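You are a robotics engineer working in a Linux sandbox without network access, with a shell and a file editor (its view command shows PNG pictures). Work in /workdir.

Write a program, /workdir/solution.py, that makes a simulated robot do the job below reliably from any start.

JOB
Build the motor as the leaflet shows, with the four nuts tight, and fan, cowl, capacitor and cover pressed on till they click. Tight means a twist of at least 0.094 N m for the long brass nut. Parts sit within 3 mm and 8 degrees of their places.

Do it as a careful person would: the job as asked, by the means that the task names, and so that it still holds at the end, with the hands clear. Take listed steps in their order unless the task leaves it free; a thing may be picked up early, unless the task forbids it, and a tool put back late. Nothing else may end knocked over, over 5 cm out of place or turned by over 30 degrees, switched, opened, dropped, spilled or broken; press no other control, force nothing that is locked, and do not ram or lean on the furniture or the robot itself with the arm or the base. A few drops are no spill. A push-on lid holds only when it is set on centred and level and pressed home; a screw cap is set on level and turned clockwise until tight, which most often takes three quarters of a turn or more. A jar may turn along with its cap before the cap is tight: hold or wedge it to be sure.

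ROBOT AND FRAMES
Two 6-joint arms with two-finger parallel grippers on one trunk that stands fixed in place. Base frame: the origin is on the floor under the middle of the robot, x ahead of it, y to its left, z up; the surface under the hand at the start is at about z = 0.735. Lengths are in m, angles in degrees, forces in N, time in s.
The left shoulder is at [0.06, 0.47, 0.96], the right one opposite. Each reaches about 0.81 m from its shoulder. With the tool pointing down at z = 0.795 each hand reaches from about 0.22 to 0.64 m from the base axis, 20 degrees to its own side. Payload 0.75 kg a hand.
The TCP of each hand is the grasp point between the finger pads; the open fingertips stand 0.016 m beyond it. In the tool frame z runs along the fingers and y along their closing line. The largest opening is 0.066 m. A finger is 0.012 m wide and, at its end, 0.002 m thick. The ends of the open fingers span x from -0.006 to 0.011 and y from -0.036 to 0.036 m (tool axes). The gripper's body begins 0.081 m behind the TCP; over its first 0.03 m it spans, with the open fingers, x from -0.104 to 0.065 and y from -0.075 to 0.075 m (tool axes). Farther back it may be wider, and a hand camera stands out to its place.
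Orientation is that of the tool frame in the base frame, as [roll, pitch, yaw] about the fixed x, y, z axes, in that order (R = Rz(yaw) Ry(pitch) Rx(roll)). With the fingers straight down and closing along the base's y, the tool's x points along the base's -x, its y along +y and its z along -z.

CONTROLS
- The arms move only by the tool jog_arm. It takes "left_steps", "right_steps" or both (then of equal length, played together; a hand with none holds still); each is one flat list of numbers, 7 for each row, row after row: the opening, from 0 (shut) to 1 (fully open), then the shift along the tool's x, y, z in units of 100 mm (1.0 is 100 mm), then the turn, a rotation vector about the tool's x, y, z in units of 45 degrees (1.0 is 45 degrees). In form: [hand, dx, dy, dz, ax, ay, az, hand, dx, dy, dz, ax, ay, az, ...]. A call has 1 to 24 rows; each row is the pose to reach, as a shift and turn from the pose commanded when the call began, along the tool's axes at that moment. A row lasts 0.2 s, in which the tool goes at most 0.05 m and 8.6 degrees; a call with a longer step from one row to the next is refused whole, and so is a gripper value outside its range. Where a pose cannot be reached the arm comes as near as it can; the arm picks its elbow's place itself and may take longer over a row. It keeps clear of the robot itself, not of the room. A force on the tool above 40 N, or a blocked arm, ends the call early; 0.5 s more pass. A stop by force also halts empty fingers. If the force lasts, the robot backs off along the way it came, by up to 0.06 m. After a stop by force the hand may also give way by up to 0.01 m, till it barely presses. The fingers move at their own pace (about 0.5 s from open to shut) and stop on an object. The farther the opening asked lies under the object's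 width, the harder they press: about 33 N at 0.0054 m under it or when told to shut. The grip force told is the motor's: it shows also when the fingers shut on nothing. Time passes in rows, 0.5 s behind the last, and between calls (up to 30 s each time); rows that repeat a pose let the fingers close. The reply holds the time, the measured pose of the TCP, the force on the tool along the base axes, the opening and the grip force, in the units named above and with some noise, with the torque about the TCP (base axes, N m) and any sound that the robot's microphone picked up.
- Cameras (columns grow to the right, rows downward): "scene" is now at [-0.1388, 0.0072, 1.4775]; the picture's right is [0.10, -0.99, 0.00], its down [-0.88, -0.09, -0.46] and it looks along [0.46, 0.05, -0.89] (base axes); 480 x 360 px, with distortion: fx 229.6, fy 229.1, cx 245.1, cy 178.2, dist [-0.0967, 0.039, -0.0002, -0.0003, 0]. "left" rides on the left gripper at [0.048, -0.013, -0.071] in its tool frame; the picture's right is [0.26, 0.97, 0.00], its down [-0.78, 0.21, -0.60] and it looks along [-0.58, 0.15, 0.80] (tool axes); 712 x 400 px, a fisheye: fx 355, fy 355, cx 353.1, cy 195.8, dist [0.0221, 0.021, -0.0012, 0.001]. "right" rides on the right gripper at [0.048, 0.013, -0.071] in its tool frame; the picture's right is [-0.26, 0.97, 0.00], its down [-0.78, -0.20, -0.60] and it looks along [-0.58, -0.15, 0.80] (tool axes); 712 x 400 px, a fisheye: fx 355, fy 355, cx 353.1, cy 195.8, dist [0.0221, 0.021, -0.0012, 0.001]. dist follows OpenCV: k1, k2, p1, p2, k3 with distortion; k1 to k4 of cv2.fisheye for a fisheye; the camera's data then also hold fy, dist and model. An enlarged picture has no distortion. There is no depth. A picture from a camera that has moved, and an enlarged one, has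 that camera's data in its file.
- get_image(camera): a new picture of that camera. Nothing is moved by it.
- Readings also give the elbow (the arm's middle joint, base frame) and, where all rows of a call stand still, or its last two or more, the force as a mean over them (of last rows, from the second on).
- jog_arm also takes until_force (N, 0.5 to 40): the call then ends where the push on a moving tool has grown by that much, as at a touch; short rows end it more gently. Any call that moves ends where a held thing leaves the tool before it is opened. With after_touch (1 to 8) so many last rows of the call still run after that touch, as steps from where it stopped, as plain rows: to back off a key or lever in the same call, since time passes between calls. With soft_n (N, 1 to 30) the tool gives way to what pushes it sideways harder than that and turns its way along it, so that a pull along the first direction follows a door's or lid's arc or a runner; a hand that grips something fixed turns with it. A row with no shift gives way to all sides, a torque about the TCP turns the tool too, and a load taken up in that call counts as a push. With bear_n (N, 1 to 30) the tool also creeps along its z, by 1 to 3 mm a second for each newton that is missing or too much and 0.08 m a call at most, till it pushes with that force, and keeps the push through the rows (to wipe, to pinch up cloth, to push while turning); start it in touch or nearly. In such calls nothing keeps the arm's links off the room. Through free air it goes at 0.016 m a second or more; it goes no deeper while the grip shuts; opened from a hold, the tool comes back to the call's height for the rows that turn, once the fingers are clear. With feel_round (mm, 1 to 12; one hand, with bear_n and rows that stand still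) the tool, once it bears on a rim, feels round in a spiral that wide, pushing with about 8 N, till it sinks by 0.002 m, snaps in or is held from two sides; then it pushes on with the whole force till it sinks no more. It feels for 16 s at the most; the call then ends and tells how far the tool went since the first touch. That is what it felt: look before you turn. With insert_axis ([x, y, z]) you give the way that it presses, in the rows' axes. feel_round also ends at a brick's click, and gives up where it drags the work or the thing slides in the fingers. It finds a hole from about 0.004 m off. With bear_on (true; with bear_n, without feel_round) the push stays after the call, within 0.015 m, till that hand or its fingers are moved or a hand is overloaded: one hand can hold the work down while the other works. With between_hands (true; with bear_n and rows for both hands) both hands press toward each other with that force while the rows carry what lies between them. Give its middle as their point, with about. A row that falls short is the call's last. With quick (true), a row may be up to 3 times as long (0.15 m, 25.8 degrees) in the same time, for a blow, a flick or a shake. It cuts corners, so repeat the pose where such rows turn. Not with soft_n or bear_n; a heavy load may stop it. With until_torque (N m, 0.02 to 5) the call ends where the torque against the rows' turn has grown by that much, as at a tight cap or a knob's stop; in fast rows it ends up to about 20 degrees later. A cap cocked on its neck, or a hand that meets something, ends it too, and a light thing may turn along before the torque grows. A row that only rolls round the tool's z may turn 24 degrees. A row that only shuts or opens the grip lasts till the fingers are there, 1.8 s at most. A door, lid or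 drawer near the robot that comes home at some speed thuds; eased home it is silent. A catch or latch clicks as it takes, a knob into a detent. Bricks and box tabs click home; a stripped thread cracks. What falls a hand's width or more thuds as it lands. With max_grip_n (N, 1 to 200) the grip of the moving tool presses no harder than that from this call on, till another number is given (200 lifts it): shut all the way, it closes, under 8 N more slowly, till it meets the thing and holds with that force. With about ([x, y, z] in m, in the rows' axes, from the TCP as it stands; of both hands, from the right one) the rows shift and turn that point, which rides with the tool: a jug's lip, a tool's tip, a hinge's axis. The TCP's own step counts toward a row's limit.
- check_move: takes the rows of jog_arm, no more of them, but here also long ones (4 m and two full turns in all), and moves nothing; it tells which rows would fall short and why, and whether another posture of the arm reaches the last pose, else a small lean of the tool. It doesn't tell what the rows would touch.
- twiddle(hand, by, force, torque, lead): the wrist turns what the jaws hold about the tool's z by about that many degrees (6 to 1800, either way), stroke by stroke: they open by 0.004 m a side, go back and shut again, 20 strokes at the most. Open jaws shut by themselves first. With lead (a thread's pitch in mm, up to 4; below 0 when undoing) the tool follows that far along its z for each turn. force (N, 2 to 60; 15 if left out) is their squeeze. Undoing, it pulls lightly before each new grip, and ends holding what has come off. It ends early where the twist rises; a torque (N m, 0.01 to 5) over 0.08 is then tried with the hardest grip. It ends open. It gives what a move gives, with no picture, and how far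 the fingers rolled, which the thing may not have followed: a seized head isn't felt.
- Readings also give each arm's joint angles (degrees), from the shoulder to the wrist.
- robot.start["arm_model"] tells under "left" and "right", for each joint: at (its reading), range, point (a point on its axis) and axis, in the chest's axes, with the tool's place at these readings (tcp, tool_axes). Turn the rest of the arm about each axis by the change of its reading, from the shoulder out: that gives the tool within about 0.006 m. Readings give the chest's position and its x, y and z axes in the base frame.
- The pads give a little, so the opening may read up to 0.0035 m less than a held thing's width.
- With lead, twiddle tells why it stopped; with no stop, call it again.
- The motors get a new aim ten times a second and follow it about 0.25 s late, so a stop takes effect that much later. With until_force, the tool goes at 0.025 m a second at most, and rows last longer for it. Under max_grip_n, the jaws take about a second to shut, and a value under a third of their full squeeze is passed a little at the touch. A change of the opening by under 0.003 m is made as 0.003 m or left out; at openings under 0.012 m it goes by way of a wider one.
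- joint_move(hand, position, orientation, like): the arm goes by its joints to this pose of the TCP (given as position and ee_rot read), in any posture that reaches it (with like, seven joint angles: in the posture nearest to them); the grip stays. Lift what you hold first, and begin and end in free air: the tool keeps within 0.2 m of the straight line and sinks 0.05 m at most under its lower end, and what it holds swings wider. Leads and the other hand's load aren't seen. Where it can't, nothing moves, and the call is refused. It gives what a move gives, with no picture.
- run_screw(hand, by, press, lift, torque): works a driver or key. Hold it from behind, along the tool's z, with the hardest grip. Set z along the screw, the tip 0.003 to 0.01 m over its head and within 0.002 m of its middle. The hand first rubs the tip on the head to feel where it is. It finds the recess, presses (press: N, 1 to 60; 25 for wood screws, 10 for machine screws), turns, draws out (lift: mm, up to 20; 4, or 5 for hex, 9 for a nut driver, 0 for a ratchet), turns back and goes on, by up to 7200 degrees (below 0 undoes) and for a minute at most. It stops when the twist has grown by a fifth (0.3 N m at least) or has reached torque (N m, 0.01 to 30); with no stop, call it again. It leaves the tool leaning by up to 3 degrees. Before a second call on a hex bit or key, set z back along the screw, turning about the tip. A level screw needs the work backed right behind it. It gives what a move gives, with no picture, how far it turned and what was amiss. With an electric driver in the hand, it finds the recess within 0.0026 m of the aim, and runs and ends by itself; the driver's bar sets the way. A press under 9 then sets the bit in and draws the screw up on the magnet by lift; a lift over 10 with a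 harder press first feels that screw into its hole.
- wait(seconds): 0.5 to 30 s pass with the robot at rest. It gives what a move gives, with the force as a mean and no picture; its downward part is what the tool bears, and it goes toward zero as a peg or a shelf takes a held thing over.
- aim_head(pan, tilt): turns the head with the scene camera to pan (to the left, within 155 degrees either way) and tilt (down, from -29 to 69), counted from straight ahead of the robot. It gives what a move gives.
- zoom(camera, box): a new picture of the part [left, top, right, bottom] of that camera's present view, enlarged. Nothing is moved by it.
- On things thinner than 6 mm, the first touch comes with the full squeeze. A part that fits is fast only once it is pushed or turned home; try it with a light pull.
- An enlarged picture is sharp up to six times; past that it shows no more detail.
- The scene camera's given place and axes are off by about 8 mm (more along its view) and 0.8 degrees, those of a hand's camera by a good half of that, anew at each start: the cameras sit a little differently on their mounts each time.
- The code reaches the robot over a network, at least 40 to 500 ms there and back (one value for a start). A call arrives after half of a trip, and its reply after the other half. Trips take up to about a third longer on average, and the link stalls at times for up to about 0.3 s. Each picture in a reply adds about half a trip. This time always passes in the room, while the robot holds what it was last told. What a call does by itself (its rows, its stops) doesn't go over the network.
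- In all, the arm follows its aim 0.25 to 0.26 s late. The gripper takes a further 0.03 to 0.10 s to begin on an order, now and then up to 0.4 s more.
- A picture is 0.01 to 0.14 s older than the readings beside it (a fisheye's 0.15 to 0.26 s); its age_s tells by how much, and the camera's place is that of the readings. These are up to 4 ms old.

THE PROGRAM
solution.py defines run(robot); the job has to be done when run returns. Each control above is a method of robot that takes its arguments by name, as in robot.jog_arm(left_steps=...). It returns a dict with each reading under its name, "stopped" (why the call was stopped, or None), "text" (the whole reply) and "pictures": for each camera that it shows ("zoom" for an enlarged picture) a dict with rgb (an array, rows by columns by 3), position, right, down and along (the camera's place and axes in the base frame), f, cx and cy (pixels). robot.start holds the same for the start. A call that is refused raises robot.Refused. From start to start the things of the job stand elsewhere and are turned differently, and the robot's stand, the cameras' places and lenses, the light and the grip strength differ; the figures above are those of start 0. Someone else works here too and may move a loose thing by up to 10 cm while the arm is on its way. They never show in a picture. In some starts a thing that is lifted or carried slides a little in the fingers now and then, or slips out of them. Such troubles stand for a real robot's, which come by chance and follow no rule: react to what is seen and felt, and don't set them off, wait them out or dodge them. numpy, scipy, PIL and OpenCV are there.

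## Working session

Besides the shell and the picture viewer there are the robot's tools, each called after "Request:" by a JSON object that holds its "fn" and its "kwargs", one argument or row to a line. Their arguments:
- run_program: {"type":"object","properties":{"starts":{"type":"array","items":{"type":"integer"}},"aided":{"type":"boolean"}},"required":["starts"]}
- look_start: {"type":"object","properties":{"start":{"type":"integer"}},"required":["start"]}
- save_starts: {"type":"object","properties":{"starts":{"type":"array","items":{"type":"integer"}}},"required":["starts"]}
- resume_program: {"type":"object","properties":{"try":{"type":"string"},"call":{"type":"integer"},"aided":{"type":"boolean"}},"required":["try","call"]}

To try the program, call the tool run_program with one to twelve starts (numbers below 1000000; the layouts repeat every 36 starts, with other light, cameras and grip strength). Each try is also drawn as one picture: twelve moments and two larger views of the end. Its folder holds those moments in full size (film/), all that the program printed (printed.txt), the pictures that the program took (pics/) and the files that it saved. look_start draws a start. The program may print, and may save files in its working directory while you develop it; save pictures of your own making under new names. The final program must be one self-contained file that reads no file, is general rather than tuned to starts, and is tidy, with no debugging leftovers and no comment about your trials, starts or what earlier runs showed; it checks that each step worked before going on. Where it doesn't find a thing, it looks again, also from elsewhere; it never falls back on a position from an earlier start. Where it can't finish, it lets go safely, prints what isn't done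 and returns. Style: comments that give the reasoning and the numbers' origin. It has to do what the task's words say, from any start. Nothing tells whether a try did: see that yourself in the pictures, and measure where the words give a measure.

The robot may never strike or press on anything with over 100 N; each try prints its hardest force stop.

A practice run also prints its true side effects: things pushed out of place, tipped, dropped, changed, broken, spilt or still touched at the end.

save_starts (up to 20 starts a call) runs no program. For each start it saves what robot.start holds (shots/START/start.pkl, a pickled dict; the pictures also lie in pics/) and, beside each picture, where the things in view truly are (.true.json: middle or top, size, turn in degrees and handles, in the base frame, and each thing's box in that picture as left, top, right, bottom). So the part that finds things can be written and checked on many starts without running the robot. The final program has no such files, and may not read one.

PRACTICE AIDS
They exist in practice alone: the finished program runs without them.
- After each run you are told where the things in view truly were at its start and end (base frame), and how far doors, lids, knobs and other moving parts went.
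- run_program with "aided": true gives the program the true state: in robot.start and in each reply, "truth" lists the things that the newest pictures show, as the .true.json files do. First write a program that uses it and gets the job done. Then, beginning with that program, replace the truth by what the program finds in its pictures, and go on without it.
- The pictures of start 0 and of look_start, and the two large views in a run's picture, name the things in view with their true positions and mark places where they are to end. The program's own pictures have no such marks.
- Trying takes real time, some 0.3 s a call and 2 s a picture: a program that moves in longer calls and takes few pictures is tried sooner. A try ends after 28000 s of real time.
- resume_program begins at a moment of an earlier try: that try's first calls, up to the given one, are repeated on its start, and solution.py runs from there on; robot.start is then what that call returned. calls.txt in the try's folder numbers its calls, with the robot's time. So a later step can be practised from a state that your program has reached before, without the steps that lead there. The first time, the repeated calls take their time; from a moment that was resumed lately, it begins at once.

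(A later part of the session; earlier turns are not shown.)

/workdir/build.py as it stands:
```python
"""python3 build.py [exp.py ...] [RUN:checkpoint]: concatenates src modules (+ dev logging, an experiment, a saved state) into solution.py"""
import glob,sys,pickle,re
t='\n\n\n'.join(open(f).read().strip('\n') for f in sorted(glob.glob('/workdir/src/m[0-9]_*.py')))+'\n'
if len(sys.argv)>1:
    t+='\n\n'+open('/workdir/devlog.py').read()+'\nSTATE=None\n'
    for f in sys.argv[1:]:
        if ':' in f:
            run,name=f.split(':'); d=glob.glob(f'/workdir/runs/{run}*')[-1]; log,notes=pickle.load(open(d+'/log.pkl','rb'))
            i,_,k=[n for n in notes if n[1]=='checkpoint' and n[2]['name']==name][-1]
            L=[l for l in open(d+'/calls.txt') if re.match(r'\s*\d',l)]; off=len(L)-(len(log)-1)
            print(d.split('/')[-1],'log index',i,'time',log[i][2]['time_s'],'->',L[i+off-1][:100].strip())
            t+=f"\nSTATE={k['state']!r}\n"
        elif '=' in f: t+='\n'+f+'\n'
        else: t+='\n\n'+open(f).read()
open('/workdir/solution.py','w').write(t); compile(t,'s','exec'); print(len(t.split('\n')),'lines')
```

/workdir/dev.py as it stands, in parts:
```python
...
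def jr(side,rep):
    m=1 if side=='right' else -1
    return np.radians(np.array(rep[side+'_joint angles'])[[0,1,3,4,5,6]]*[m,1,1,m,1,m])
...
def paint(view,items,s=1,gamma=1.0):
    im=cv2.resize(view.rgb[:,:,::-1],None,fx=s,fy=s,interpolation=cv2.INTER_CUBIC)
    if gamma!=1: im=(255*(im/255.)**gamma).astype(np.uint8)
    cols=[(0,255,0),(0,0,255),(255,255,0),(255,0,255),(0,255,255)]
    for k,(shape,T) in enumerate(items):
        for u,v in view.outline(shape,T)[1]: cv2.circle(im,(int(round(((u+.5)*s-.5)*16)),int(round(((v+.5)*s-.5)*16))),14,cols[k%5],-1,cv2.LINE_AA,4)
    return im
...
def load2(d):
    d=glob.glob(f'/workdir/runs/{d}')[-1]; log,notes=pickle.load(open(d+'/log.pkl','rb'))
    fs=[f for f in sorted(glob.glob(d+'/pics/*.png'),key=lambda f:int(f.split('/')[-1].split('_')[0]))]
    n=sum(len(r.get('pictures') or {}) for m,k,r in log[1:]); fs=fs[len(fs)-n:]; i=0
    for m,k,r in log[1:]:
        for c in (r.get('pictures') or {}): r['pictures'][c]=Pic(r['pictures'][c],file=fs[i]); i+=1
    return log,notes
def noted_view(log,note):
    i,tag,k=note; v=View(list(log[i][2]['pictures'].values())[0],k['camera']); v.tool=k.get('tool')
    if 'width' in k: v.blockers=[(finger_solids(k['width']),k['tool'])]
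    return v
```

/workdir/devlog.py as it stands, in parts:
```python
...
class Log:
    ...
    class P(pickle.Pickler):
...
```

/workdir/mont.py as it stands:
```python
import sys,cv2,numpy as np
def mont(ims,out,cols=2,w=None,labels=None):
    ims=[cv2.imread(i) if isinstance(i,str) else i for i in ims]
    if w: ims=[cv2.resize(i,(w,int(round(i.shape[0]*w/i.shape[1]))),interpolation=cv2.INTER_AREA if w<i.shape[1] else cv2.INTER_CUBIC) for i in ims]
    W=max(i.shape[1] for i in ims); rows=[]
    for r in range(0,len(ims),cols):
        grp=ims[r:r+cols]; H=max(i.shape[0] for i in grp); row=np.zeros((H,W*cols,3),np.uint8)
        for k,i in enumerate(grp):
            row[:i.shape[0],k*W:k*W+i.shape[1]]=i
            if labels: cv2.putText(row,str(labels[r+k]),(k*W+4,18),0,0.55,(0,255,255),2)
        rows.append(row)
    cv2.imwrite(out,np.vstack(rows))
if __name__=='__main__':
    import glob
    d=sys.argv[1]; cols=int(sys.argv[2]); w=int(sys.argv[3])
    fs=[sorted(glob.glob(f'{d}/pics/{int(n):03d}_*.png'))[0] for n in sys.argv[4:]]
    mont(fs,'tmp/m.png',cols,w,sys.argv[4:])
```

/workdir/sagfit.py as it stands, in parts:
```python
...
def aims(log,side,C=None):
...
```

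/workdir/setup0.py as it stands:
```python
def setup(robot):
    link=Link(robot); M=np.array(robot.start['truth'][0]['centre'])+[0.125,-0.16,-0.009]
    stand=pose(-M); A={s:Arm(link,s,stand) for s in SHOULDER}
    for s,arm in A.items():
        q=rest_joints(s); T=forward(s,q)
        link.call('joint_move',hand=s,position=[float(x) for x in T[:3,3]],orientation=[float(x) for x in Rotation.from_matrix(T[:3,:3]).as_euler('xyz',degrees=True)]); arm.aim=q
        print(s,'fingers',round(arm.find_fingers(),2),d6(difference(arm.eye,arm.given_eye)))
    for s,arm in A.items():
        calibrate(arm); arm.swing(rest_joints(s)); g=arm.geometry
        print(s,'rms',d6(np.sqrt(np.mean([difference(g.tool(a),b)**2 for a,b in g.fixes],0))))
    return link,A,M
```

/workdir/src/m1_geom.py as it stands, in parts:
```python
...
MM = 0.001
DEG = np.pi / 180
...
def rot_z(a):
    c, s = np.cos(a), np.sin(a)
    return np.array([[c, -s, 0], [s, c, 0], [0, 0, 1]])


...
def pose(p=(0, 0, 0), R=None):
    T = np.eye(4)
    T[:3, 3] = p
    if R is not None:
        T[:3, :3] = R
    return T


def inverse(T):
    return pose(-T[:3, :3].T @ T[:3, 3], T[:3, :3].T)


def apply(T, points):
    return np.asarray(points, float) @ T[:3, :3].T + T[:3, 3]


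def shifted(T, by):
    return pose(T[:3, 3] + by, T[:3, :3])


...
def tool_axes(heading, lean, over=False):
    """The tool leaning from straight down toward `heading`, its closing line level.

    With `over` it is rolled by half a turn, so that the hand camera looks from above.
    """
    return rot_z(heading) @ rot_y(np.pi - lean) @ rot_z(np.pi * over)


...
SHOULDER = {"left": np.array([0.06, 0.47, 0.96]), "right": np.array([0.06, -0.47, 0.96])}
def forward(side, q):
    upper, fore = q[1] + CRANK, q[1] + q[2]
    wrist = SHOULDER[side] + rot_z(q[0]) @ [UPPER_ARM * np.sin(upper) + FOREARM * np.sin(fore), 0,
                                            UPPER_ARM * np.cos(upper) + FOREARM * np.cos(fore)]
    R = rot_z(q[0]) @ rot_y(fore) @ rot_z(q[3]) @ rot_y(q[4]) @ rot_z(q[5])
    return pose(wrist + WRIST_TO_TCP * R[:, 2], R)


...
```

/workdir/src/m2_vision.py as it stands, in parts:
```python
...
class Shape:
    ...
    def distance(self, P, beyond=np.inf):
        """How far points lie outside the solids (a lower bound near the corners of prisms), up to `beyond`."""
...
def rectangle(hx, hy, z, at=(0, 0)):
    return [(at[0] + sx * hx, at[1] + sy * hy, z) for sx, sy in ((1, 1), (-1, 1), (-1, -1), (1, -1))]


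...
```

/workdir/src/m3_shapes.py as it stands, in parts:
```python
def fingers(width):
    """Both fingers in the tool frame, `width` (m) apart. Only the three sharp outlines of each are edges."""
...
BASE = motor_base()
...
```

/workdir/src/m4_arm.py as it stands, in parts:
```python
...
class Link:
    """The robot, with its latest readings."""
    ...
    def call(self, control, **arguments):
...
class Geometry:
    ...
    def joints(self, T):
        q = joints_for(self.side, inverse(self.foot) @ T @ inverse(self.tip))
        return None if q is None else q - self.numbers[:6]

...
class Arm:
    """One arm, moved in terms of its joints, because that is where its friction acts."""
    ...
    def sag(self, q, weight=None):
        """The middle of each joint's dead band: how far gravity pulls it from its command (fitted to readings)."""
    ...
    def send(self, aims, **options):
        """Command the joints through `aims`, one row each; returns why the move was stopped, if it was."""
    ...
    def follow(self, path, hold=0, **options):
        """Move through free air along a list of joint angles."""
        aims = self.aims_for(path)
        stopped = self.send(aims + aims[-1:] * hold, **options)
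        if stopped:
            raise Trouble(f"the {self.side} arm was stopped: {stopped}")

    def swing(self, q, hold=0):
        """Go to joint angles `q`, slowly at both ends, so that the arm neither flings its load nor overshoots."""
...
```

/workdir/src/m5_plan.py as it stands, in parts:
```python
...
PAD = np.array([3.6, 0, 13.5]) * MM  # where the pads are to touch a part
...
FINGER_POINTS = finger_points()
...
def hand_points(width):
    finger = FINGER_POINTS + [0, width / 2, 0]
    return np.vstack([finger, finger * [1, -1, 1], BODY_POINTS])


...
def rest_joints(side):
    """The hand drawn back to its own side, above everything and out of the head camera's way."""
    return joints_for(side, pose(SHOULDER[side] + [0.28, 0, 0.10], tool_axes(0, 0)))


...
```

```bash
cd /workdir && python3 - <<'E'
from sagfit import *
log,notes=load2('012_start7')
side=[k for k in log[10][1] if k.endswith('steps')][0][:-6]; A=aims(log,side)
last=2
for i,t,k in notes[:8]:
    print(k['method'],np.degrees(k['q']).round())
    prev=None
    for j in range(last+1,i+1):
        a,q,row,r=A[j]; C=forward(side,a); T=forward(side,q); Rz=rot_z(-q[0]); ja=jr(side,r)
        if prev is not None: print('  ',len(row),'%.1f'%(r['time_s']-prev[4]),'cmd',(Rz@(C-prev[0])[:3,3]/MM).round(1),'got',(Rz@(T-prev[1])[:3,3]/MM).round(1),'da',np.degrees(a-prev[2])[:5].round(2),'dq',np.degrees(ja-prev[3])[:5].round(1),'lead',np.degrees(q-a)[:5].round(1))
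        prev=(C,T,a,ja,r['time_s'])
    last=i
E
```

```text
A [ -9.  35.  68. -14.  66.  50.]
   1 1.1 cmd [ -2.5   7.8 -19.1] got [  1.4   0.4 -12.3] da [ 0.84  0.45  2.77 -0.26 -2.24] dq [ 0.   0.4  1.6  0.  -2.4] lead [-0.6  0.6 -0.1  0.3  0.2]
   4 1.7 cmd [ 1.6 -1.5 -9.9] got [  1.1   0.6 -10.9] da [-0.17  0.7   0.73 -0.09 -1.43] dq [ 0.1  0.7  1.  -0.2 -1.5] lead [-0.4  0.6 -0.   0.3  0.2]
   3 1.6 cmd [ 0.1  0.  -5.2] got [-0.8  0.2 -5.6] da [ 0.    0.23  0.62 -0.08 -0.83] dq [ 0.   0.   1.  -0.1 -1.1] lead [-0.3  0.4  0.5  0.2 -0.1]
   3 1.5 cmd [ 1.5 -0.7 -3.6] got [ 0.3  0.2 -5.4] da [-0.08  0.49 -0.13 -0.02 -0.36] dq [ 0.   0.6  0.   0.  -0.1] lead [-0.2  0.5  0.6  0.3  0.1]
   2 1.4 cmd [ 1.8 -1.4 -1.2] got [ 0.3 -0.2 -4. ] da [-0.16  0.44 -0.53  0.04  0.05] dq [ 0.   0.5 -0.2  0.   0. ] lead [-0.1  0.4  1.1  0.2 -0.1]
   2 1.4 cmd [ 1.8 -1.6  0.8] got [1.4 0.  0.9] da [-0.18  0.36 -0.78  0.08  0.37] dq [ 0.   0.1 -0.4  0.   0.1] lead [ 0.1  0.4  1.2  0.2 -0.1]
   2 1.3 cmd [ 0.7 -1.9 -2.1] got [ 0.6 -0.4 -2.3] da [-0.22  0.25 -0.03  0.02 -0.27] dq [ 0.   0.4 -0.2  0.   0.1] lead [0.3 0.5 1.1 0.1 0.2]
   2 1.4 cmd [ 0.  0. -2.] got [ 1.2  0.2 -1.9] da [-0.    0.09  0.23 -0.03 -0.31] dq [ 0.   0.3  0.   0.  -0.4] lead [ 0.3  0.5  0.9  0.2 -0. ]
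   2 1.3 cmd [ 0.  0. -2.] got [ 1.  -0.3  0. ] da [-0.    0.1   0.22 -0.03 -0.31] dq [ 0.   0.  -0.1  0.  -0.3] lead [0.2 0.5 0.7 0.2 0. ]
B [ -9.  34.  69. -14.  66.  50.]
   5 2.0 cmd [  2.8  10.  -52.5] got [  4.5   5.  -33.2] da [ 1.13  3.54  3.8  -0.73 -4.97] dq [ 0.5  2.1  3.  -0.3 -4.9] lead [-0.3  0.3  0.4  0.1  0.2]
   2 1.4 cmd [0.6 0.5 0. ] got [-0.   0.3 -0.5] da [-0.    0.   -0.    0.15 -0.19] dq [ 0.   0.   0.  -0.1  0. ] lead [-0.3  0.3  0.4  0.1  0.4]
   2 1.4 cmd [0.7 0.2 0.1] got [ 1.8  0.3 -0.6] da [ 0.    0.    0.    0.05 -0.2 ] dq [ 0.   0.1  0.1  0.  -0.7] lead [-0.3  0.4  0.4 -0.   0. ]
   2 1.4 cmd [-1.1 -0.1 -0.2] got [-1.4  0.5 -0.8] da [ 0.   -0.    0.    0.02  0.32] dq [0.  0.  0.  0.1 0.3] lead [-0.2  0.4  0.5  0.1 -0. ]
   3 1.6 cmd [ 0.   0.  -3.1] got [ 0.4 -0.  -1.5] da [-0.    0.14  0.36 -0.05 -0.49] dq [ 0.   0.2  0.1  0.1 -0.1] lead [-0.2  0.4  0.2  0.1  0.2]
   2 1.4 cmd [-0.1 -0.5  0.1] got [-0.1  0.4 -1. ] da [ 0.   -0.    0.   -0.15  0.03] dq [ 0.   0.   0.1  0.  -0.2] lead [-0.2  0.4  0.4  0.3  0. ]
   2 1.3 cmd [ 0.  0. -2.] got [ 0.3 -0.1 -2.6] da [-0.    0.09  0.23 -0.03 -0.31] dq [ 0.1  0.2  0.   0.  -0.2] lead [-0.2  0.6  0.1  0.3  0.2]
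   2 1.4 cmd [ 0.  0. -2.] got [ 0.3  0.2 -1.5] da [-0.    0.1   0.22 -0.03 -0.31] dq [ 0.   0.   0.3  0.  -0.4] lead [-0.2  0.5  0.2  0.3  0.1]
A [ 18.  32.  72.  17.  58. -45.]
   2 1.4 cmd [ -6.7   0.4 -19.7] got [ -5.5   1.  -15.5] da [ 0.05 -0.42  4.27  0.43 -2.88] dq [ 0.1 -0.4  3.5  0.6 -2.6] lead [-0.2  1.8  0.5 -0.2 -0. ]
   4 1.7 cmd [  2.3  -6.6 -24. ] got [ 0.9 -1.8 -8.7] da [-0.69  2.17  0.71  0.3  -1.33] dq [-0.2  0.5  0.8  0.3 -1.4] lead [ 0.3  0.1  0.6 -0.3 -0. ]
   4 1.7 cmd [ 1.8 -0.6 -6.1] got [ 1.2 -0.3 -8.3] da [-0.07  0.64  0.11  0.16 -0.7 ] dq [-0.1  0.8  0.2  0.2 -0.7] lead [ 0.3  0.3  0.7 -0.3  0. ]
   2 1.4 cmd [ 1.3 -1.  -1.8] got [ 0.4 -0.5 -2.7] da [-0.11  0.34 -0.24  0.06 -0.07] dq [0.  0.3 0.  0.  0. ] lead [ 0.3  0.2  0.9 -0.2  0.1]
   2 1.4 cmd [ 1.4 -0.9 -2.1] got [ 0.7 -1.  -3.1] da [-0.1   0.39 -0.26  0.06 -0.1 ] dq [-0.1  0.4  0.   0.1 -0.2] lead [ 0.3  0.2  1.1 -0.3 -0.1]
   2 1.4 cmd [ 1.  -0.2 -1. ] got [ 0.7 -0.5 -1.8] da [-0.02  0.25 -0.24  0.01 -0.01] dq [-0.1  0.2  0.   0.1 -0.2] lead [ 0.3  0.2  1.3 -0.2 -0.2]
   2 1.3 cmd [ 0.6  0.  -1.2] got [-0.2 -0.4 -1.9] da [ 0.    0.18 -0.08  0.02 -0.1 ] dq [0.  0.2 0.  0.  0. ] lead [ 0.2  0.2  1.4 -0.1 -0.1]
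   2 1.4 cmd [ 0. -0. -2.] got [ 0.6  0.  -2.5] da [ 0.    0.11  0.21  0.06 -0.3 ] dq [ 0.   0.3 -0.1  0.  -0.1] lead [ 0.3  0.4  1.2 -0.2 -0. ]
   2 1.3 cmd [ 0. -0. -2.] got [ 1.4 -0.2 -0.3] da [ 0.    0.11  0.21  0.06 -0.3 ] dq [-0.1  0.1  0.   0.1 -0.3] lead [ 0.2  0.4  0.9 -0.2  0. ]
B [ 18.  31.  73.  18.  57. -45.]
   5 1.9 cmd [  2.3   8.9 -53. ] got [  5.5   3.9 -31.5] da [ 0.92  3.73  3.58  0.85 -5.11] dq [ 0.4  2.3  2.2  0.6 -4.8] lead [-0.4  0.6 -0.3 -0.1  0.5]
   2 1.3 cmd [-1.2  0.5 -0.3] got [-1.3  0.2 -2.4] da [ 0.   -0.    0.    0.11  0.39] dq [ 0.   0.   0.4  0.1 -0.1] lead [-0.4  0.7  0.1 -0.1 -0. ]
   2 1.3 cmd [0.  0.3 0.1] got [-0.2  0.2 -0.3] da [ 0.   -0.    0.    0.11 -0.  ] dq [0. 0. 0. 0. 0.] lead [-0.4  0.6  0.2 -0.2 -0.1]
   2 1.4 cmd [0.2 0.2 0.1] got [-0.3  0.2 -0.4] da [-0.   -0.    0.    0.07 -0.05] dq [0.  0.  0.1 0.  0. ] lead [-0.3  0.6  0.3 -0.3 -0.1]
   2 1.3 cmd [ 0.  -0.  -2.2] got [ 0.5  0.7 -0.3] da [ 0.    0.11  0.24  0.07 -0.34] dq [ 0.1  0.1  0.   0.  -0.2] lead [-0.3  0.6 -0.1 -0.4  0.3]
   2 1.3 cmd [-0.1 -0.6 -0.2] got [-1.2  0.2 -2.9] da [ 0.   -0.    0.   -0.22  0.01] dq [ 0.   0.   0.5  0.1 -0.2] lead [-0.3  0.6  0.5 -0.  -0.1]
   2 1.6 cmd [ 0.  0. -2.] got [ 0.2  0.3 -0.2] da [ 0.    0.1   0.22  0.06 -0.3 ] dq [ 0.   0.   0.   0.1 -0.2] lead [-0.3  0.5  0.3  0.   0.1]
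   2 1.3 cmd [ 0. -0. -2.] got [-0.3 -0.2 -2. ] da [ 0.    0.1   0.21  0.06 -0.3 ] dq [ 0.   0.   0.4  0.  -0.4] lead [-0.3  0.4  0.4 -0.  -0.1]
A [18. 31. 71. -1. 68.  4.]
   1 1.1 cmd [ -4.4   4.4 -19. ] got [ -2.8   3.9 -12. ] da [ 0.51 -0.11  3.73 -0.11 -2.95] dq [ 0.4 -0.3  2.9 -0.1 -2.6] lead [-0.4  1.5  0.7  0.1 -0. ]
   4 1.8 cmd [  1.6  -6.3 -23.3] got [ 1.8 -0.8 -9.8] da [-0.69  2.12  0.8   0.03 -1.48] dq [ 0.   0.8  0.4 -0.3 -1.1] lead [ 0.3  0.2  0.4 -0.1  0.3]
   4 1.7 cmd [ 1.8 -0.6 -5.9] got [ 1.4 -0.2 -7.2] da [-0.06  0.61  0.13  0.01 -0.73] dq [ 0.   0.8  0.   0.  -0.6] lead [ 0.4  0.4  0.4 -0.1  0.3]
   3 1.6 cmd [ 1.  -1.  -2.7] got [ 0.7 -0.5 -3.8] da [-0.11  0.32 -0.01  0.02 -0.31] dq [-0.1  0.5  0.1  0.  -0.4] lead [ 0.4  0.5  0.4 -0.1  0.4]
   2 1.3 cmd [ 0.8 -0.9 -1.9] got [ 0.3 -1.1 -3.9] da [-0.1   0.25 -0.05  0.02 -0.2 ] dq [-0.1  0.4 -0.1  0.   0. ] lead [ 0.4  0.7  0.4 -0.1  0.5]
   2 1.3 cmd [ 0.9 -0.1  0. ] got [ 0.4 -0.1 -0.4] da [-0.01  0.19 -0.32  0.    0.13] dq [ 0.   0.1  0.   0.  -0.2] lead [ 0.4  0.6  0.6 -0.1  0.4]
   2 1.3 cmd [ 0.8 -0.3 -1.6] got [-0.1  0.  -1.9] da [-0.03  0.25 -0.11  0.   -0.14] dq [0.  0.2 0.  0.  0. ] lead [ 0.4  0.5  0.9 -0.1  0.3]
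   2 1.5 cmd [ 0. -0. -2.] got [ 1.  -0.3  0. ] da [-0.    0.09  0.23 -0.   -0.33] dq [ 0.   0.   0.   0.  -0.2] lead [ 0.4  0.4  0.5 -0.2  0.5]
   2 1.4 cmd [ 0. -0. -2.] got [ 1.5 -0.1 -0. ] da [-0.    0.09  0.23 -0.   -0.33] dq [-0.1  0.   0.   0.  -0.4] lead [ 0.4  0.4  0.3 -0.2  0.4]
B [18. 31. 71. -1. 67.  3.]
   5 1.9 cmd [ -2.6  -9.8 -52.4] got [ -2.   -3.6 -31.8] da [-1.09  2.38  5.83  0.09 -6.11] dq [-0.5  0.3  5.7  0.2 -6.4] lead [ 0.3  0.1  0.7 -0.  -0.2]
   2 1.4 cmd [ 0.5 -0.8  0.1] got [-0.1 -0.4 -1.3] da [ 0.   -0.    0.   -0.24 -0.14] dq [0.  0.1 0.1 0.  0. ] lead [ 0.3  0.2  0.8  0.2 -0.2]
   2 1.3 cmd [ 0.6 -0.4  0.1] got [-0.3 -1.  -0.8] da [ 0.   -0.    0.   -0.13 -0.18] dq [ 0.   0.1  0.  -0.3  0. ] lead [0.3 0.3 0.8 0.1 0. ]
   2 1.4 cmd [0.9 0.5 0.2] got [-0.1 -0.3 -1.7] da [ 0.    0.   -0.    0.17 -0.27] dq [ 0.   0.2 -0.1  0.   0. ] lead [ 0.2  0.5  0.8 -0.1  0.3]
   2 1.4 cmd [ 0.  -0.  -0.8] got [ 0.4 -0.  -0.6] da [-0.    0.04  0.09 -0.   -0.13] dq [-0.1  0.1  0.   0.1  0. ] lead [ 0.2  0.6  0.5 -0.1  0.6]
   2 1.3 cmd [0.7 0.8 0.1] got [ 0.6  1.  -0.4] da [ 0.   -0.    0.    0.26 -0.21] dq [ 0.   0.1  0.   0.3 -0.3] lead [ 0.2  0.6  0.6 -0.   0.4]
   2 1.3 cmd [ 0. -0. -2.] got [ 1.5 -0.3  0.4] da [-0.    0.09  0.23 -0.   -0.33] dq [ 0.   0.   0.   0.  -0.3] lead [ 0.2  0.5  0.3 -0.   0.4]
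   2 1.5 cmd [ 0. -0. -2.] got [ 0.9 -0.3 -0.5] da [-0.    0.09  0.23 -0.   -0.33] dq [ 0.   0.1  0.   0.  -0.3] lead [ 0.2  0.5  0.1 -0.   0.5]
A [-39.  51.  43.  -1.  77.   9.]
   2 1.4 cmd [ 13.6   8.8 -13.4] got [ 15.    3.1 -14. ] da [ 0.8   5.82 -8.5   0.12  2.65] dq [ 0.2  6.4 -9.6  0.2  3.2] lead [-0.3  0.5  1.6  0.1 -0.4]
   4 1.7 cmd [-3.6 -7.6  0.4] got [ -3.2  -0.6 -11.1] da [-0.67 -3.06  5.9  -0.15 -3.6 ] dq [ 0.  -1.4  4.8 -0.2 -3.2] lead [ 0.4  2.1  0.6 -0.  -0.1]
   3 1.6 cmd [-0.9 -1.6 -3.3] got [-0.2 -1.7 -3.2] da [-0.16 -0.46  1.5   0.02 -1.05] dq [-0.1 -0.1  0.8  0.  -0.7] lead [ 0.4  2.6 -0.4 -0.   0.5]
   3 1.6 cmd [-2.  -0.5 -4.2] got [-2.4 -0.7 -3.8] da [-0.05 -0.81  2.33  0.   -1.52] dq [-0.1 -0.9  2.4  0.  -1.6] lead [ 0.3  2.4  0.  -0.   0.2]
   3 1.6 cmd [-0.5 -0.2 -3.3] got [-0.7 -0.1 -2.9] da [-0.02 -0.19  1.   -0.   -0.8 ] dq [ 0.  -0.2  0.9  0.  -0.7] lead [ 0.4  2.4 -0.  -0.   0.3]
   2 1.3 cmd [-0.5 -0.4 -2.4] got [-1.  -0.5 -2.2] da [-0.04 -0.17  0.78  0.   -0.61] dq [ 0.  -0.5  1.4  0.  -0.9] lead [ 0.3  2.2  0.2 -0.   0.2]
   2 1.4 cmd [-0.1 -0.1 -2.2] got [ 0.1 -0.8 -1. ] da [-0.01 -0.03  0.46 -0.   -0.44] dq [-0.1  0.   0.2  0.  -0.3] lead [ 0.3  2.2  0.  -0.   0.2]
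   2 1.3 cmd [ 0.1 -0.  -2. ] got [-1.  -0.4 -2.2] da [-0.    0.05  0.29 -0.   -0.34] dq [ 0.   0.   0.6  0.  -0.4] lead [ 0.2  2.   0.5 -0.   0.1]
   2 1.3 cmd [ 0.1 -0.  -2. ] got [ 0.5  0.2 -1.5] da [-0.    0.06  0.28 -0.   -0.33] dq [-0.1 -0.1  0.3  0.  -0.4] lead [ 0.3  2.   0.3 -0.   0.1]
B [-39.  51.  43.  -1.  77.   9.]
   5 1.9 cmd [ -0.1  -9.3 -53.8] got [  0.6  -1.6 -33.2] da [-0.9   2.18  5.91  0.04 -6.01] dq [-0.2  0.   6.3  0.1 -6.6] lead [ 0.3 -0.   1.7 -0.1 -0.7]
   2 1.4 cmd [ 1.8 -0.3  0.3] got [-0.9 -0.7 -3.9] da [-0.   -0.    0.   -0.1  -0.52] dq [ 0.   0.4 -0.1 -0.2  0.1] lead [ 0.3  0.4  1.6 -0.1  0.1]
   2 1.4 cmd [2.7 0.3 0.5] got [4.4 0.1 0.8] da [ 0.   -0.    0.    0.1  -0.79] dq [ 0.   0.   0.   0.1 -1.2] lead [ 0.2  0.4  1.5 -0.1 -0.3]
   2 1.3 cmd [-1.7  0.3 -0.3] got [-1.5  0.2  0. ] da [-0.    0.   -0.    0.08  0.48] dq [ 0.   0.  -0.1  0.1  0.6] lead [ 0.2  0.4  1.5 -0.1 -0.4]
   2 1.4 cmd [ 0.  -0.  -0.3] got [ 0.1 -0.1 -0. ] da [-0.    0.01  0.04 -0.   -0.04] dq [ 0.   0.1 -0.1  0.   0. ] lead [ 0.2  0.4  1.4 -0.1 -0.3]
   2 1.3 cmd [-0.3  0.1 -0. ] got [ 0.1 -0.   0. ] da [ 0.   -0.    0.    0.03  0.08] dq [0. 0. 0. 0. 0.] lead [ 0.2  0.4  1.3 -0.1 -0.3]
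   2 1.4 cmd [ 0.1 -0.  -2. ] got [ 0.4 -0.  -0.1] da [-0.    0.05  0.28 -0.   -0.34] dq [ 0.   0.   0.   0.  -0.2] lead [ 0.2  0.4  1.  -0.2 -0.1]
   2 1.3 cmd [ 0. -0. -2.] got [ 1.2 -0.3  0.1] da [-0.    0.05  0.28 -0.   -0.34] dq [ 0.   0.   0.   0.  -0.4] lead [ 0.2  0.3  0.8 -0.2 -0.2]
```

```bash
cd /workdir && cat > exp7.py <<'E'
def main(robot):
    link=Link(robot); A={s:Arm(link,s,np.eye(4)) for s in SHOULDER}
    for s,arm in A.items():
        q=rest_joints(s); T=forward(s,q)
        link.call('joint_move',hand=s,position=[float(x) for x in T[:3,3]],orientation=[float(x) for x in Rotation.from_matrix(T[:3,:3]).as_euler('xyz',degrees=True)]); arm.aim=q
    s='left'; arm=A[s]; point=PAD; now=lambda: apply(arm.tool,point); rng=np.random.default_rng(1)
    for r,lean,turn in ((.60,15,20),(.66,35,-15)):
        T=pose(SHOULDER[s]+[r,0,-.05],tool_axes(turn*DEG,lean*DEG)); target=apply(T,point); q0=arm.geometry.joints(T); print('q',np.degrees(q0).round())
        up=lambda h,off=(0,0): arm.geometry.joints(shifted(T,np.array([*off,h])*MM))
        for how in ('wait','jog'):
            arm.swing(up(40)); arm.follow([up(h) for h in (30,20,12,6,3,0)]); out=[now()-target]
            for k in range(5):
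                link.call('wait',seconds=1) if how=='wait' else arm.send([arm.aim]*3); out.append(now()-target)
            print(how,*(np.array(out).T/MM).round(1))
        out=[]
        for k in range(8):
            off=rng.uniform(-1,1,2)
            arm.follow([up(22,(off[0],off[1]+3))]*2); arm.follow([up(h,(off[0],off[1]+h*.14)) for h in (18,14,11,8,6,4,2,0)]); out.append(now()-target-np.r_[off,0]*MM)
        print('repeat',*(np.array(out).T/MM).round(1))
        out=[]
        for k in range(8):
            off=rng.uniform(-1.5,1.5,2); c=up(0,off); c=c-arm.sag(c); band=np.array([.3,.9,.6,.15,.15,.3])*DEG
            arm.send([c+band*a*(-1)**i for i,a in enumerate(np.linspace(1.5,.5,11)) for _ in (0,1)]+[c,c]); out.append(now()-target-np.r_[off,0]*MM)
        print('dither',*(np.array(out).T/MM).round(1))
E
python3 build.py exp7.py
```

```text
1384 lines
```

Request:
{"fn": "run_program", "kwargs": {
  "starts": [7,4],
  "aided": true
}}

```text
start 7: the program ran to its end; ended at 212 s after 78 calls; force stops 0; side effects: none; picture: runs/013_start7/film.png
truly, at the start (base frame, m): wave spring middle [0.417, 0.11, 0.756], turned -90.0 degrees; small ball bearing middle [0.417, 0.17, 0.757], turned -90.0 degrees; small ball bearing middle [0.417, 0.23, 0.757], turned -90.0 degrees; small stator middle [0.408, 0.025, 0.783], turned -6.0 degrees; small rotor middle [0.53, 0.26, 0.81], turned -84.0 degrees; top end shield middle [0.691, 0.302, 0.759], turned -122.0 degrees; tie rod washer middle [0.412, -0.2, 0.756], turned -90.0 degrees; tie rod washer middle [0.412, -0.248, 0.756], turned -90.0 degrees; tie rod washer middle [0.412, -0.296, 0.756], turned -90.0 degrees; tie rod washer middle [0.412, -0.344, 0.756], turned -90.0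 degrees; slinger ring middle [0.627, 0.23, 0.755], turned -90.0 degrees; long brass nut middle [0.491, 0.108, 0.756], turned -147.0 degrees; long brass nut middle [0.408, -0.043, 0.756], turned -44.0 degrees; long brass nut middle [0.37, -0.105, 0.756], turned -180.0 degrees; cooling fan middle [0.67, -0.181, 0.754], turned -117.0 degrees; fan cowl middle [0.62, -0.308, 0.763], turned 143.0 degrees
truly, at the end (base frame, m): wave spring middle [0.417, 0.11, 0.756], turned -90.0 degrees; small ball bearing middle [0.417, 0.17, 0.757], turned -90.0 degrees; small ball bearing middle [0.417, 0.23, 0.757], turned -90.0 degrees; small stator middle [0.408, 0.025, 0.783], turned -6.0 degrees; small rotor middle [0.53, 0.26, 0.81], turned -84.0 degrees; top end shield middle [0.691, 0.302, 0.759], turned -122.0 degrees; tie rod washer middle [0.412, -0.2, 0.756], turned -90.0 degrees; tie rod washer middle [0.412, -0.248, 0.756], turned -90.0 degrees; tie rod washer middle [0.412, -0.296, 0.756], turned -90.0 degrees; tie rod washer middle [0.412, -0.344, 0.756], turned -90.0 degrees; slinger ring middle [0.627, 0.23, 0.755], turned -90.0 degrees; long brass nut middle [0.491, 0.108, 0.756], turned -147.0 degrees; long brass nut middle [0.408, -0.043, 0.756], turned -44.0 degrees; long brass nut middle [0.37, -0.105, 0.756], turned -180.0 degrees; cooling fan middle [0.67, -0.181, 0.754], turned -117.0 degrees; fan cowl middle [0.62, -0.308, 0.763], turned 143.0 degrees
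q [ -2.  45.  51.   6.  71. -23.]
wait [-0.9 -1.  -1.1 -1.3 -1.5 -1.6] [-0.5 -0.3 -0.1  0.   0.2  0.3] [-0.6 -1.1 -1.5 -2.  -2.4 -2.6]
jog [-1.1 -1.1 -1.2 -1.1 -1.2 -1.2] [0.9 0.8 0.7 0.6 0.5 0.4] [-0.8 -1.5 -1.8 -2.  -2.3 -2.5]
repeat [ 0.5 -0.1  0.3 -0.2  1.2 -1.   1.4  0.5] [1.6 1.6 0.3 2.  1.7 1.5 0.7 1.5] [1.4 1.2 0.3 1.2 0.5 0.6 1.2 1.8]
dither [ 0.2 -0.5 -0.4  0.3 -0.3  1.3 -2.7 -2.2] [ 1.8 -0.7  1.3  1.8  2.3 -2.2 -0.6  0.1] [ 0.9  2.  -0.8 -0.4 -0.6  3.2 -3.4  5.4]
q [  3.  45.  55. -14.  47.  25.]
wait [ 0.1  0.1  0.1 -0.  -0.1 -0.2] [0.8 0.8 0.5 0.4 0.4 0.2] [ 2.   1.2 -1.8 -2.3 -3.  -3.4]
jog [-0.1 -0.3 -0.5 -0.6 -0.7 -0.8] [ 0.7  0.5  0.  -0.1  0.2  0.1] [ 0.9  0.1 -0.3 -0.7 -1.2 -1.6]
repeat [-0.2 -0.  -0.5 -0.4  0.2  0.3  0.6  0.4] [2.3 2.8 1.  2.  1.6 1.3 0.6 0.5] [0.7 0.9 1.2 1.4 1.8 0.5 1.3 0.7]
dither [-0.3 -0.2 -0.1 -0.1 -1.3 -0.6 -1.4  0.5] [ 0.1  0.2  3.5 -0.3 -0.1  1.3 -1.3  0. ] [ 5.3 -1.   6.  -3.9 -0.8  0.2 -2.4 -2.3]
calls 79 real 131 cpu 1

start 4: the program ran to its end; ended at 183 s after 78 calls; force stops 0; side effects: none; picture: runs/013_start4/film.png
truly, at the start (base frame, m): wave spring middle [0.417, 0.16, 0.756], turned -90.0 degrees; small ball bearing middle [0.417, 0.22, 0.757], turned -90.0 degrees; small ball bearing middle [0.417, 0.28, 0.757], turned -90.0 degrees; small stator middle [0.66, 0.074, 0.783], turned 40.0 degrees; small rotor middle [0.639, 0.345, 0.81], turned 41.0 degrees; top end shield middle [0.532, 0.181, 0.759], turned -131.0 degrees; tie rod washer middle [0.412, -0.15, 0.756], turned -90.0 degrees; tie rod washer middle [0.412, -0.198, 0.756], turned -90.0 degrees; tie rod washer middle [0.412, -0.246, 0.756], turned -90.0 degrees; tie rod washer middle [0.412, -0.294, 0.756],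 turned -90.0 degrees; slinger ring middle [0.627, 0.28, 0.755], turned -90.0 degrees; long brass nut middle [0.382, 0.097, 0.756], turned 123.0 degrees; long brass nut middle [0.568, -0.214, 0.756], turned -14.0 degrees; long brass nut middle [0.639, -0.176, 0.756], turned 13.0 degrees; long brass nut middle [0.378, -0.367, 0.756], turned 161.0 degrees; cooling fan middle [0.385, -0.089, 0.754], turned 55.0 degrees
truly, at the end (base frame, m): wave spring middle [0.417, 0.16, 0.756], turned -90.0 degrees; small ball bearing middle [0.417, 0.22, 0.757], turned -90.0 degrees; small ball bearing middle [0.417, 0.28, 0.757], turned -90.0 degrees; small stator middle [0.66, 0.074, 0.783], turned 40.0 degrees; small rotor middle [0.639, 0.345, 0.81], turned 41.0 degrees; top end shield middle [0.532, 0.181, 0.759], turned -131.0 degrees; tie rod washer middle [0.412, -0.15, 0.756], turned -90.0 degrees; tie rod washer middle [0.412, -0.198, 0.756], turned -90.0 degrees; tie rod washer middle [0.412, -0.246, 0.756], turned -90.0 degrees; tie rod washer middle [0.412, -0.294, 0.756], turned -90.0 degrees; slinger ring middle [0.627, 0.28, 0.755], turned -90.0 degrees; long brass nut middle [0.382, 0.097, 0.756], turned 123.0 degrees; long brass nut middle [0.378, -0.367, 0.756], turned 161.0 degrees; cooling fan middle [0.385, -0.089, 0.754], turned 55.0 degrees; fan cowl middle [0.694, -0.29, 0.763], turned 98.0 degrees; white capacitor middle [0.624, -0.212, 0.773], turned 171.0 degrees
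q [ -2.  45.  51.   6.  71. -23.]
wait [-0.4 -0.6 -0.8 -0.9 -0.9 -1. ] [-0.1  0.1  0.   0.2  0.3  0.4] [ 0.7  0.2 -0.3 -0.7 -1.  -1.4]
jog [-0.2 -0.3 -0.5 -0.6 -0.5 -0.6] [-1.  -1.1 -1.2 -1.3 -1.5 -1.6] [ 0.7  0.3 -0.1 -0.4 -0.7 -1. ]
repeat [ 0.   0.6 -0.3 -0.2 -0.2 -0.1  0.9  0.7] [-0.4 -0.   0.4  0.3  0.8  0.   2.  -0.5] [0.5 1.5 0.7 0.  0.  0.  0.5 0.6]
dither [ 0.3 -1.3  0.   1.   1.  -2.1 -0.9 -2.2] [ 0.8 -1.  -1.3 -0.2 -0.9  0.4 -0.2  0.1] [-2.4  1.  -1.2 -3.5  0.7 -2.8 -1.   1.2]
q [  3.  45.  55. -14.  47.  25.]
wait [-0.1  0.2 -0.  -0.1 -0.2 -0.6] [ 0.5  0.2 -0.  -0.2 -0.3 -0.3] [ 2.3  1.7  1.2  0.5  0.1 -0.3]
jog [ 0.2  0.1 -0.2 -0.3 -0.5 -0.6] [-0.3 -0.2 -0.1 -0.   0.1  0.2] [ 1.4  1.   0.5  0.1 -0.1 -0.5]
repeat [ 0.3 -0.3  1.3  0.2  0.4  0.7  0.1  0.1] [1.1 0.2 0.7 0.7 0.8 0.1 0.7 1. ] [1.7 0.8 1.5 1.6 1.5 1.4 1.9 2. ]
dither [ 0.6 -0.6 -0.7 -0.3  0.1  0.5  0.4  1.1] [-0.1  1.6  0.2  0.8  0.6  1.3  1.7 -1.2] [-2.6  1.  -2.3  2.8 -4.   0.9 -0.7  0.9]
calls 79 real 118 cpu 1
```

```bash
cd /workdir
cat > showv.py <<'E'
"""python3 showv.py RUN cols width i0 i1 [step]: views noted between calls i0..i1 with the fitted model"""
from dev import *
KINDS={k.name:k for k in globals().values() if isinstance(k,Kind)}
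log,notes=load2(sys.argv[1]); cols,w=int(sys.argv[2]),int(sys.argv[3]); ims=[];lab=[]; pend=[]; out={}
for n in notes:
    if n[1]=='view': pend.append(n); out[n[0]]=(n,n[2]['camera'],n[2]['T'],None)
    if n[1]=='measure':
        for v,c in zip(pend[-len(n[2]['cameras']):],n[2]['cameras']): out[v[0]]=(v,c,n[2]['T'],n[2]['agree'])
if len(sys.argv)==4: print([(i,v[0][2]['kind'][:4]) for i,v in out.items()]); sys.exit()
sel=[i for a in sys.argv[4:] for i in out if int(a.split('-')[0])<=i<=int(a.split('-')[-1])]
import os
for i in sel:
    n,c,T,ag=out[i]; v=noted_view(log,n); v.camera=c
    ims.append(paint(v,[] if os.environ.get('RAW') else [(KINDS[n[2]['kind']].shape,T),(fingers(n[2]['width']),n[2]['tool'])],gamma=.7)); lab.append(f"{i} {n[2]['kind'][:6]} {ag or 0:.2f}")
mont(ims,'tmp/m.png',cols,w,lab)
E
python3 showv.py 010_start4 4 380; python3 showv.py 010_start0 4 380; python3 showv.py 010_start4 4 380 45-50 88-122 166-185
```

```text
[(49, 'wave'), (72, 'wave'), (73, 'wave'), (88, 'wave'), (89, 'wave'), (115, 'wave'), (116, 'wave'), (122, 'wave'), (127, 'bear'), (150, 'bear'), (151, 'bear'), (166, 'bear'), (167, 'bear'), (176, 'bear'), (177, 'bear'), (183, 'bear'), (188, 'stat')]
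[(49, 'wave'), (73, 'wave'), (74, 'wave'), (96, 'wave'), (97, 'wave'), (99, 'wave'), (100, 'wave'), (108, 'wave'), (115, 'bear'), (139, 'bear'), (140, 'bear'), (155, 'bear'), (156, 'bear'), (165, 'bear'), (166, 'bear'), (172, 'bear'), (177, 'stat'), (200, 'stat'), (201, 'stat'), (223, 'stat'), (224, 'stat'), (229, 'stat'), (230, 'stat'), (236, 'stat'), (241, 'roto'), (263, 'roto'), (264, 'roto'), (286, 'roto'), (287, 'roto'), (312, 'roto'), (313, 'roto'), (319, 'roto')]
```

View /workdir/tmp/m.png

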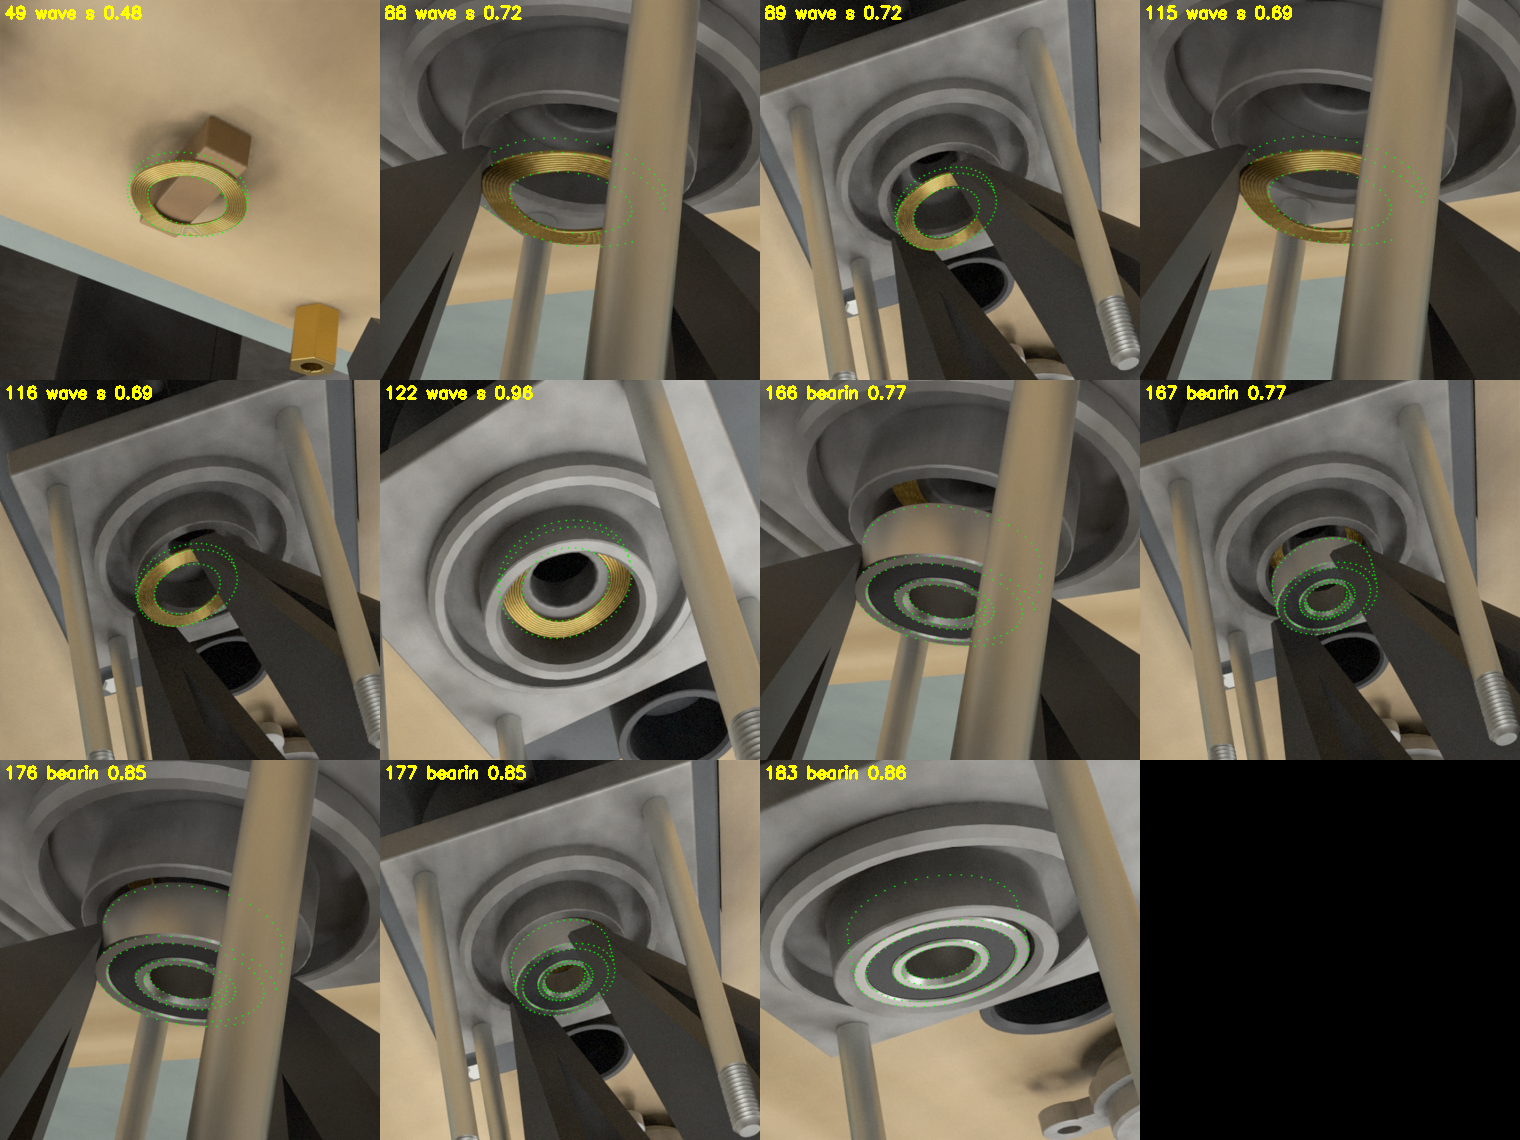

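```bash
cd /workdir && python3 - <<'E'
from dev import *
for run,ids in (('010_start4',(88,115,166,176)),('010_start0',(96,99,155,165))):
    log,notes=load2(run)
    for i,t,k in notes:
        if t=='view' and i in ids:
            T=k['tool']; P=hand_points(k['width']); n=2*len(FINGER_POINTS); out=[]
            for name,Q in (('tip',P[:n][P[:n,2]>0]),('finger',P[:n][P[:n,2]<=0]),('body',P[n:])):
                d=BASE.distance(apply(T,Q)); out.append(f"{name} {d.min()/MM:.1f} at {(Q[d.argmin()]/MM).round()}")
            print(run,i,'lean %.1f'%np.degrees(np.arccos(-T[2,2])),'rod top in tool',min((apply(inverse(T),np.array([x,y,131.9])*MM)/MM for x,y,_ in rectangle(28,28,0)),key=lambda p:p[2]).round(1),out,'low corner',apply(T,np.array([8.5,12,16])*MM)[2]/MM)
log,notes=load2('010_start0')
for i in range(154,166): print(i,log[i][0],log[i][2].get('left_position'),log[i][2].get('left_contact_force'))
E
ls runs/010_start4/film; python3 showv.py 010_start0 4 380 99-108 165-172 263 264 312 313 319
```

```text
010_start4 88 lean 34.8 rod top in tool [ -3.9   0.5 -71.9] ['tip 1.3 at [  8. -14.  16.]', 'finger 3.4 at [-20.  37. -36.]', 'body 8.4 at [  0.   0. -81.]'] low corner 52.817452451421076
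010_start4 115 lean 36.0 rod top in tool [ -2.3  -0.9 -74.6] ['tip 0.9 at [  8. -14.  16.]', 'finger -0.1 at [-20.  37. -36.]', 'body 5.6 at [  0.   0. -81.]'] low corner 52.46945940975302
010_start4 166 lean 35.7 rod top in tool [ -2.5  -1.2 -68.8] ['tip 5.1 at [ 8. 14. 16.]', 'finger 3.2 at [-19.  35. -32.]', 'body 11.3 at [  0.   0. -81.]'] low corner 56.30980112961739
010_start4 176 lean 36.1 rod top in tool [ -4.4  -1.7 -72.4] ['tip 1.4 at [ 8. 14. 16.]', 'finger 2.2 at [-19.  35. -32.]', 'body 7.9 at [  0.   0. -81.]'] low corner 52.61550010223668
010_start0 96 lean 34.3 rod top in tool [ -2.9  -3.7 -71.4] ['tip 1.3 at [ 8. 14. 16.]', 'finger 2.0 at [-17.  34. -28.]', 'body 8.9 at [  0.  -6. -81.]'] low corner 52.579866927453
010_start0 99 lean 34.4 rod top in tool [ -3.   -3.6 -71.4] ['tip 1.2 at [ 8. 14. 16.]', 'finger 2.2 at [-17.  34. -28.]', 'body 9.0 at [  0.  -6. -81.]'] low corner 52.53307546588276
010_start0 155 lean 35.4 rod top in tool [ -4.1  -1.3 -69. ] ['tip 3.9 at [ 8. 15. 16.]', 'finger 4.2 at [-19.  36. -32.]', 'body 11.2 at [  0.   0. -81.]'] low corner 55.087467099449455
010_start0 165 lean 35.6 rod top in tool [ -6.1  -0.2 -71. ] ['tip 1.2 at [ 8. 15. 16.]', 'finger 4.9 at [-19. -36. -32.]', 'body 9.5 at [ -6.   0. -81.]'] low corner 52.445312589114636
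154 jog_arm [0.3885, 0.0595, 0.819] [-3.5, 5.8, 1.2]
155 zoom None None
156 zoom None None
157 wait [0.3886, 0.0591, 0.819] [-2.6, 5.0, 0.0]
158 jog_arm [0.3886, 0.059, 0.819] [-0.8, 3.0, 1.3]
159 jog_arm [0.3887, 0.0584, 0.8176] [-1.4, 3.0, 0.8]
160 jog_arm [0.3888, 0.0584, 0.8173] [-3.0, 5.3, 3.6]
161 jog_arm [0.3889, 0.0584, 0.8173] [-3.7, 5.0, 4.7]
162 jog_arm [0.3889, 0.0585, 0.8172] [-4.1, 6.6, 4.7]
163 jog_arm [0.3889, 0.0586, 0.8171] [-3.9, 5.7, 5.8]
164 jog_arm [0.3889, 0.0587, 0.8166] [-4.6, 5.9, 7.3]
165 zoom None None
00_0s.png
01_17s.png
02_37s.png
03_64s.png
04_83s.png
05_103s.png
06_122s.png
07_143s.png
08_174s.png
09_217s.png
10_255s.png
11_283s.png
```

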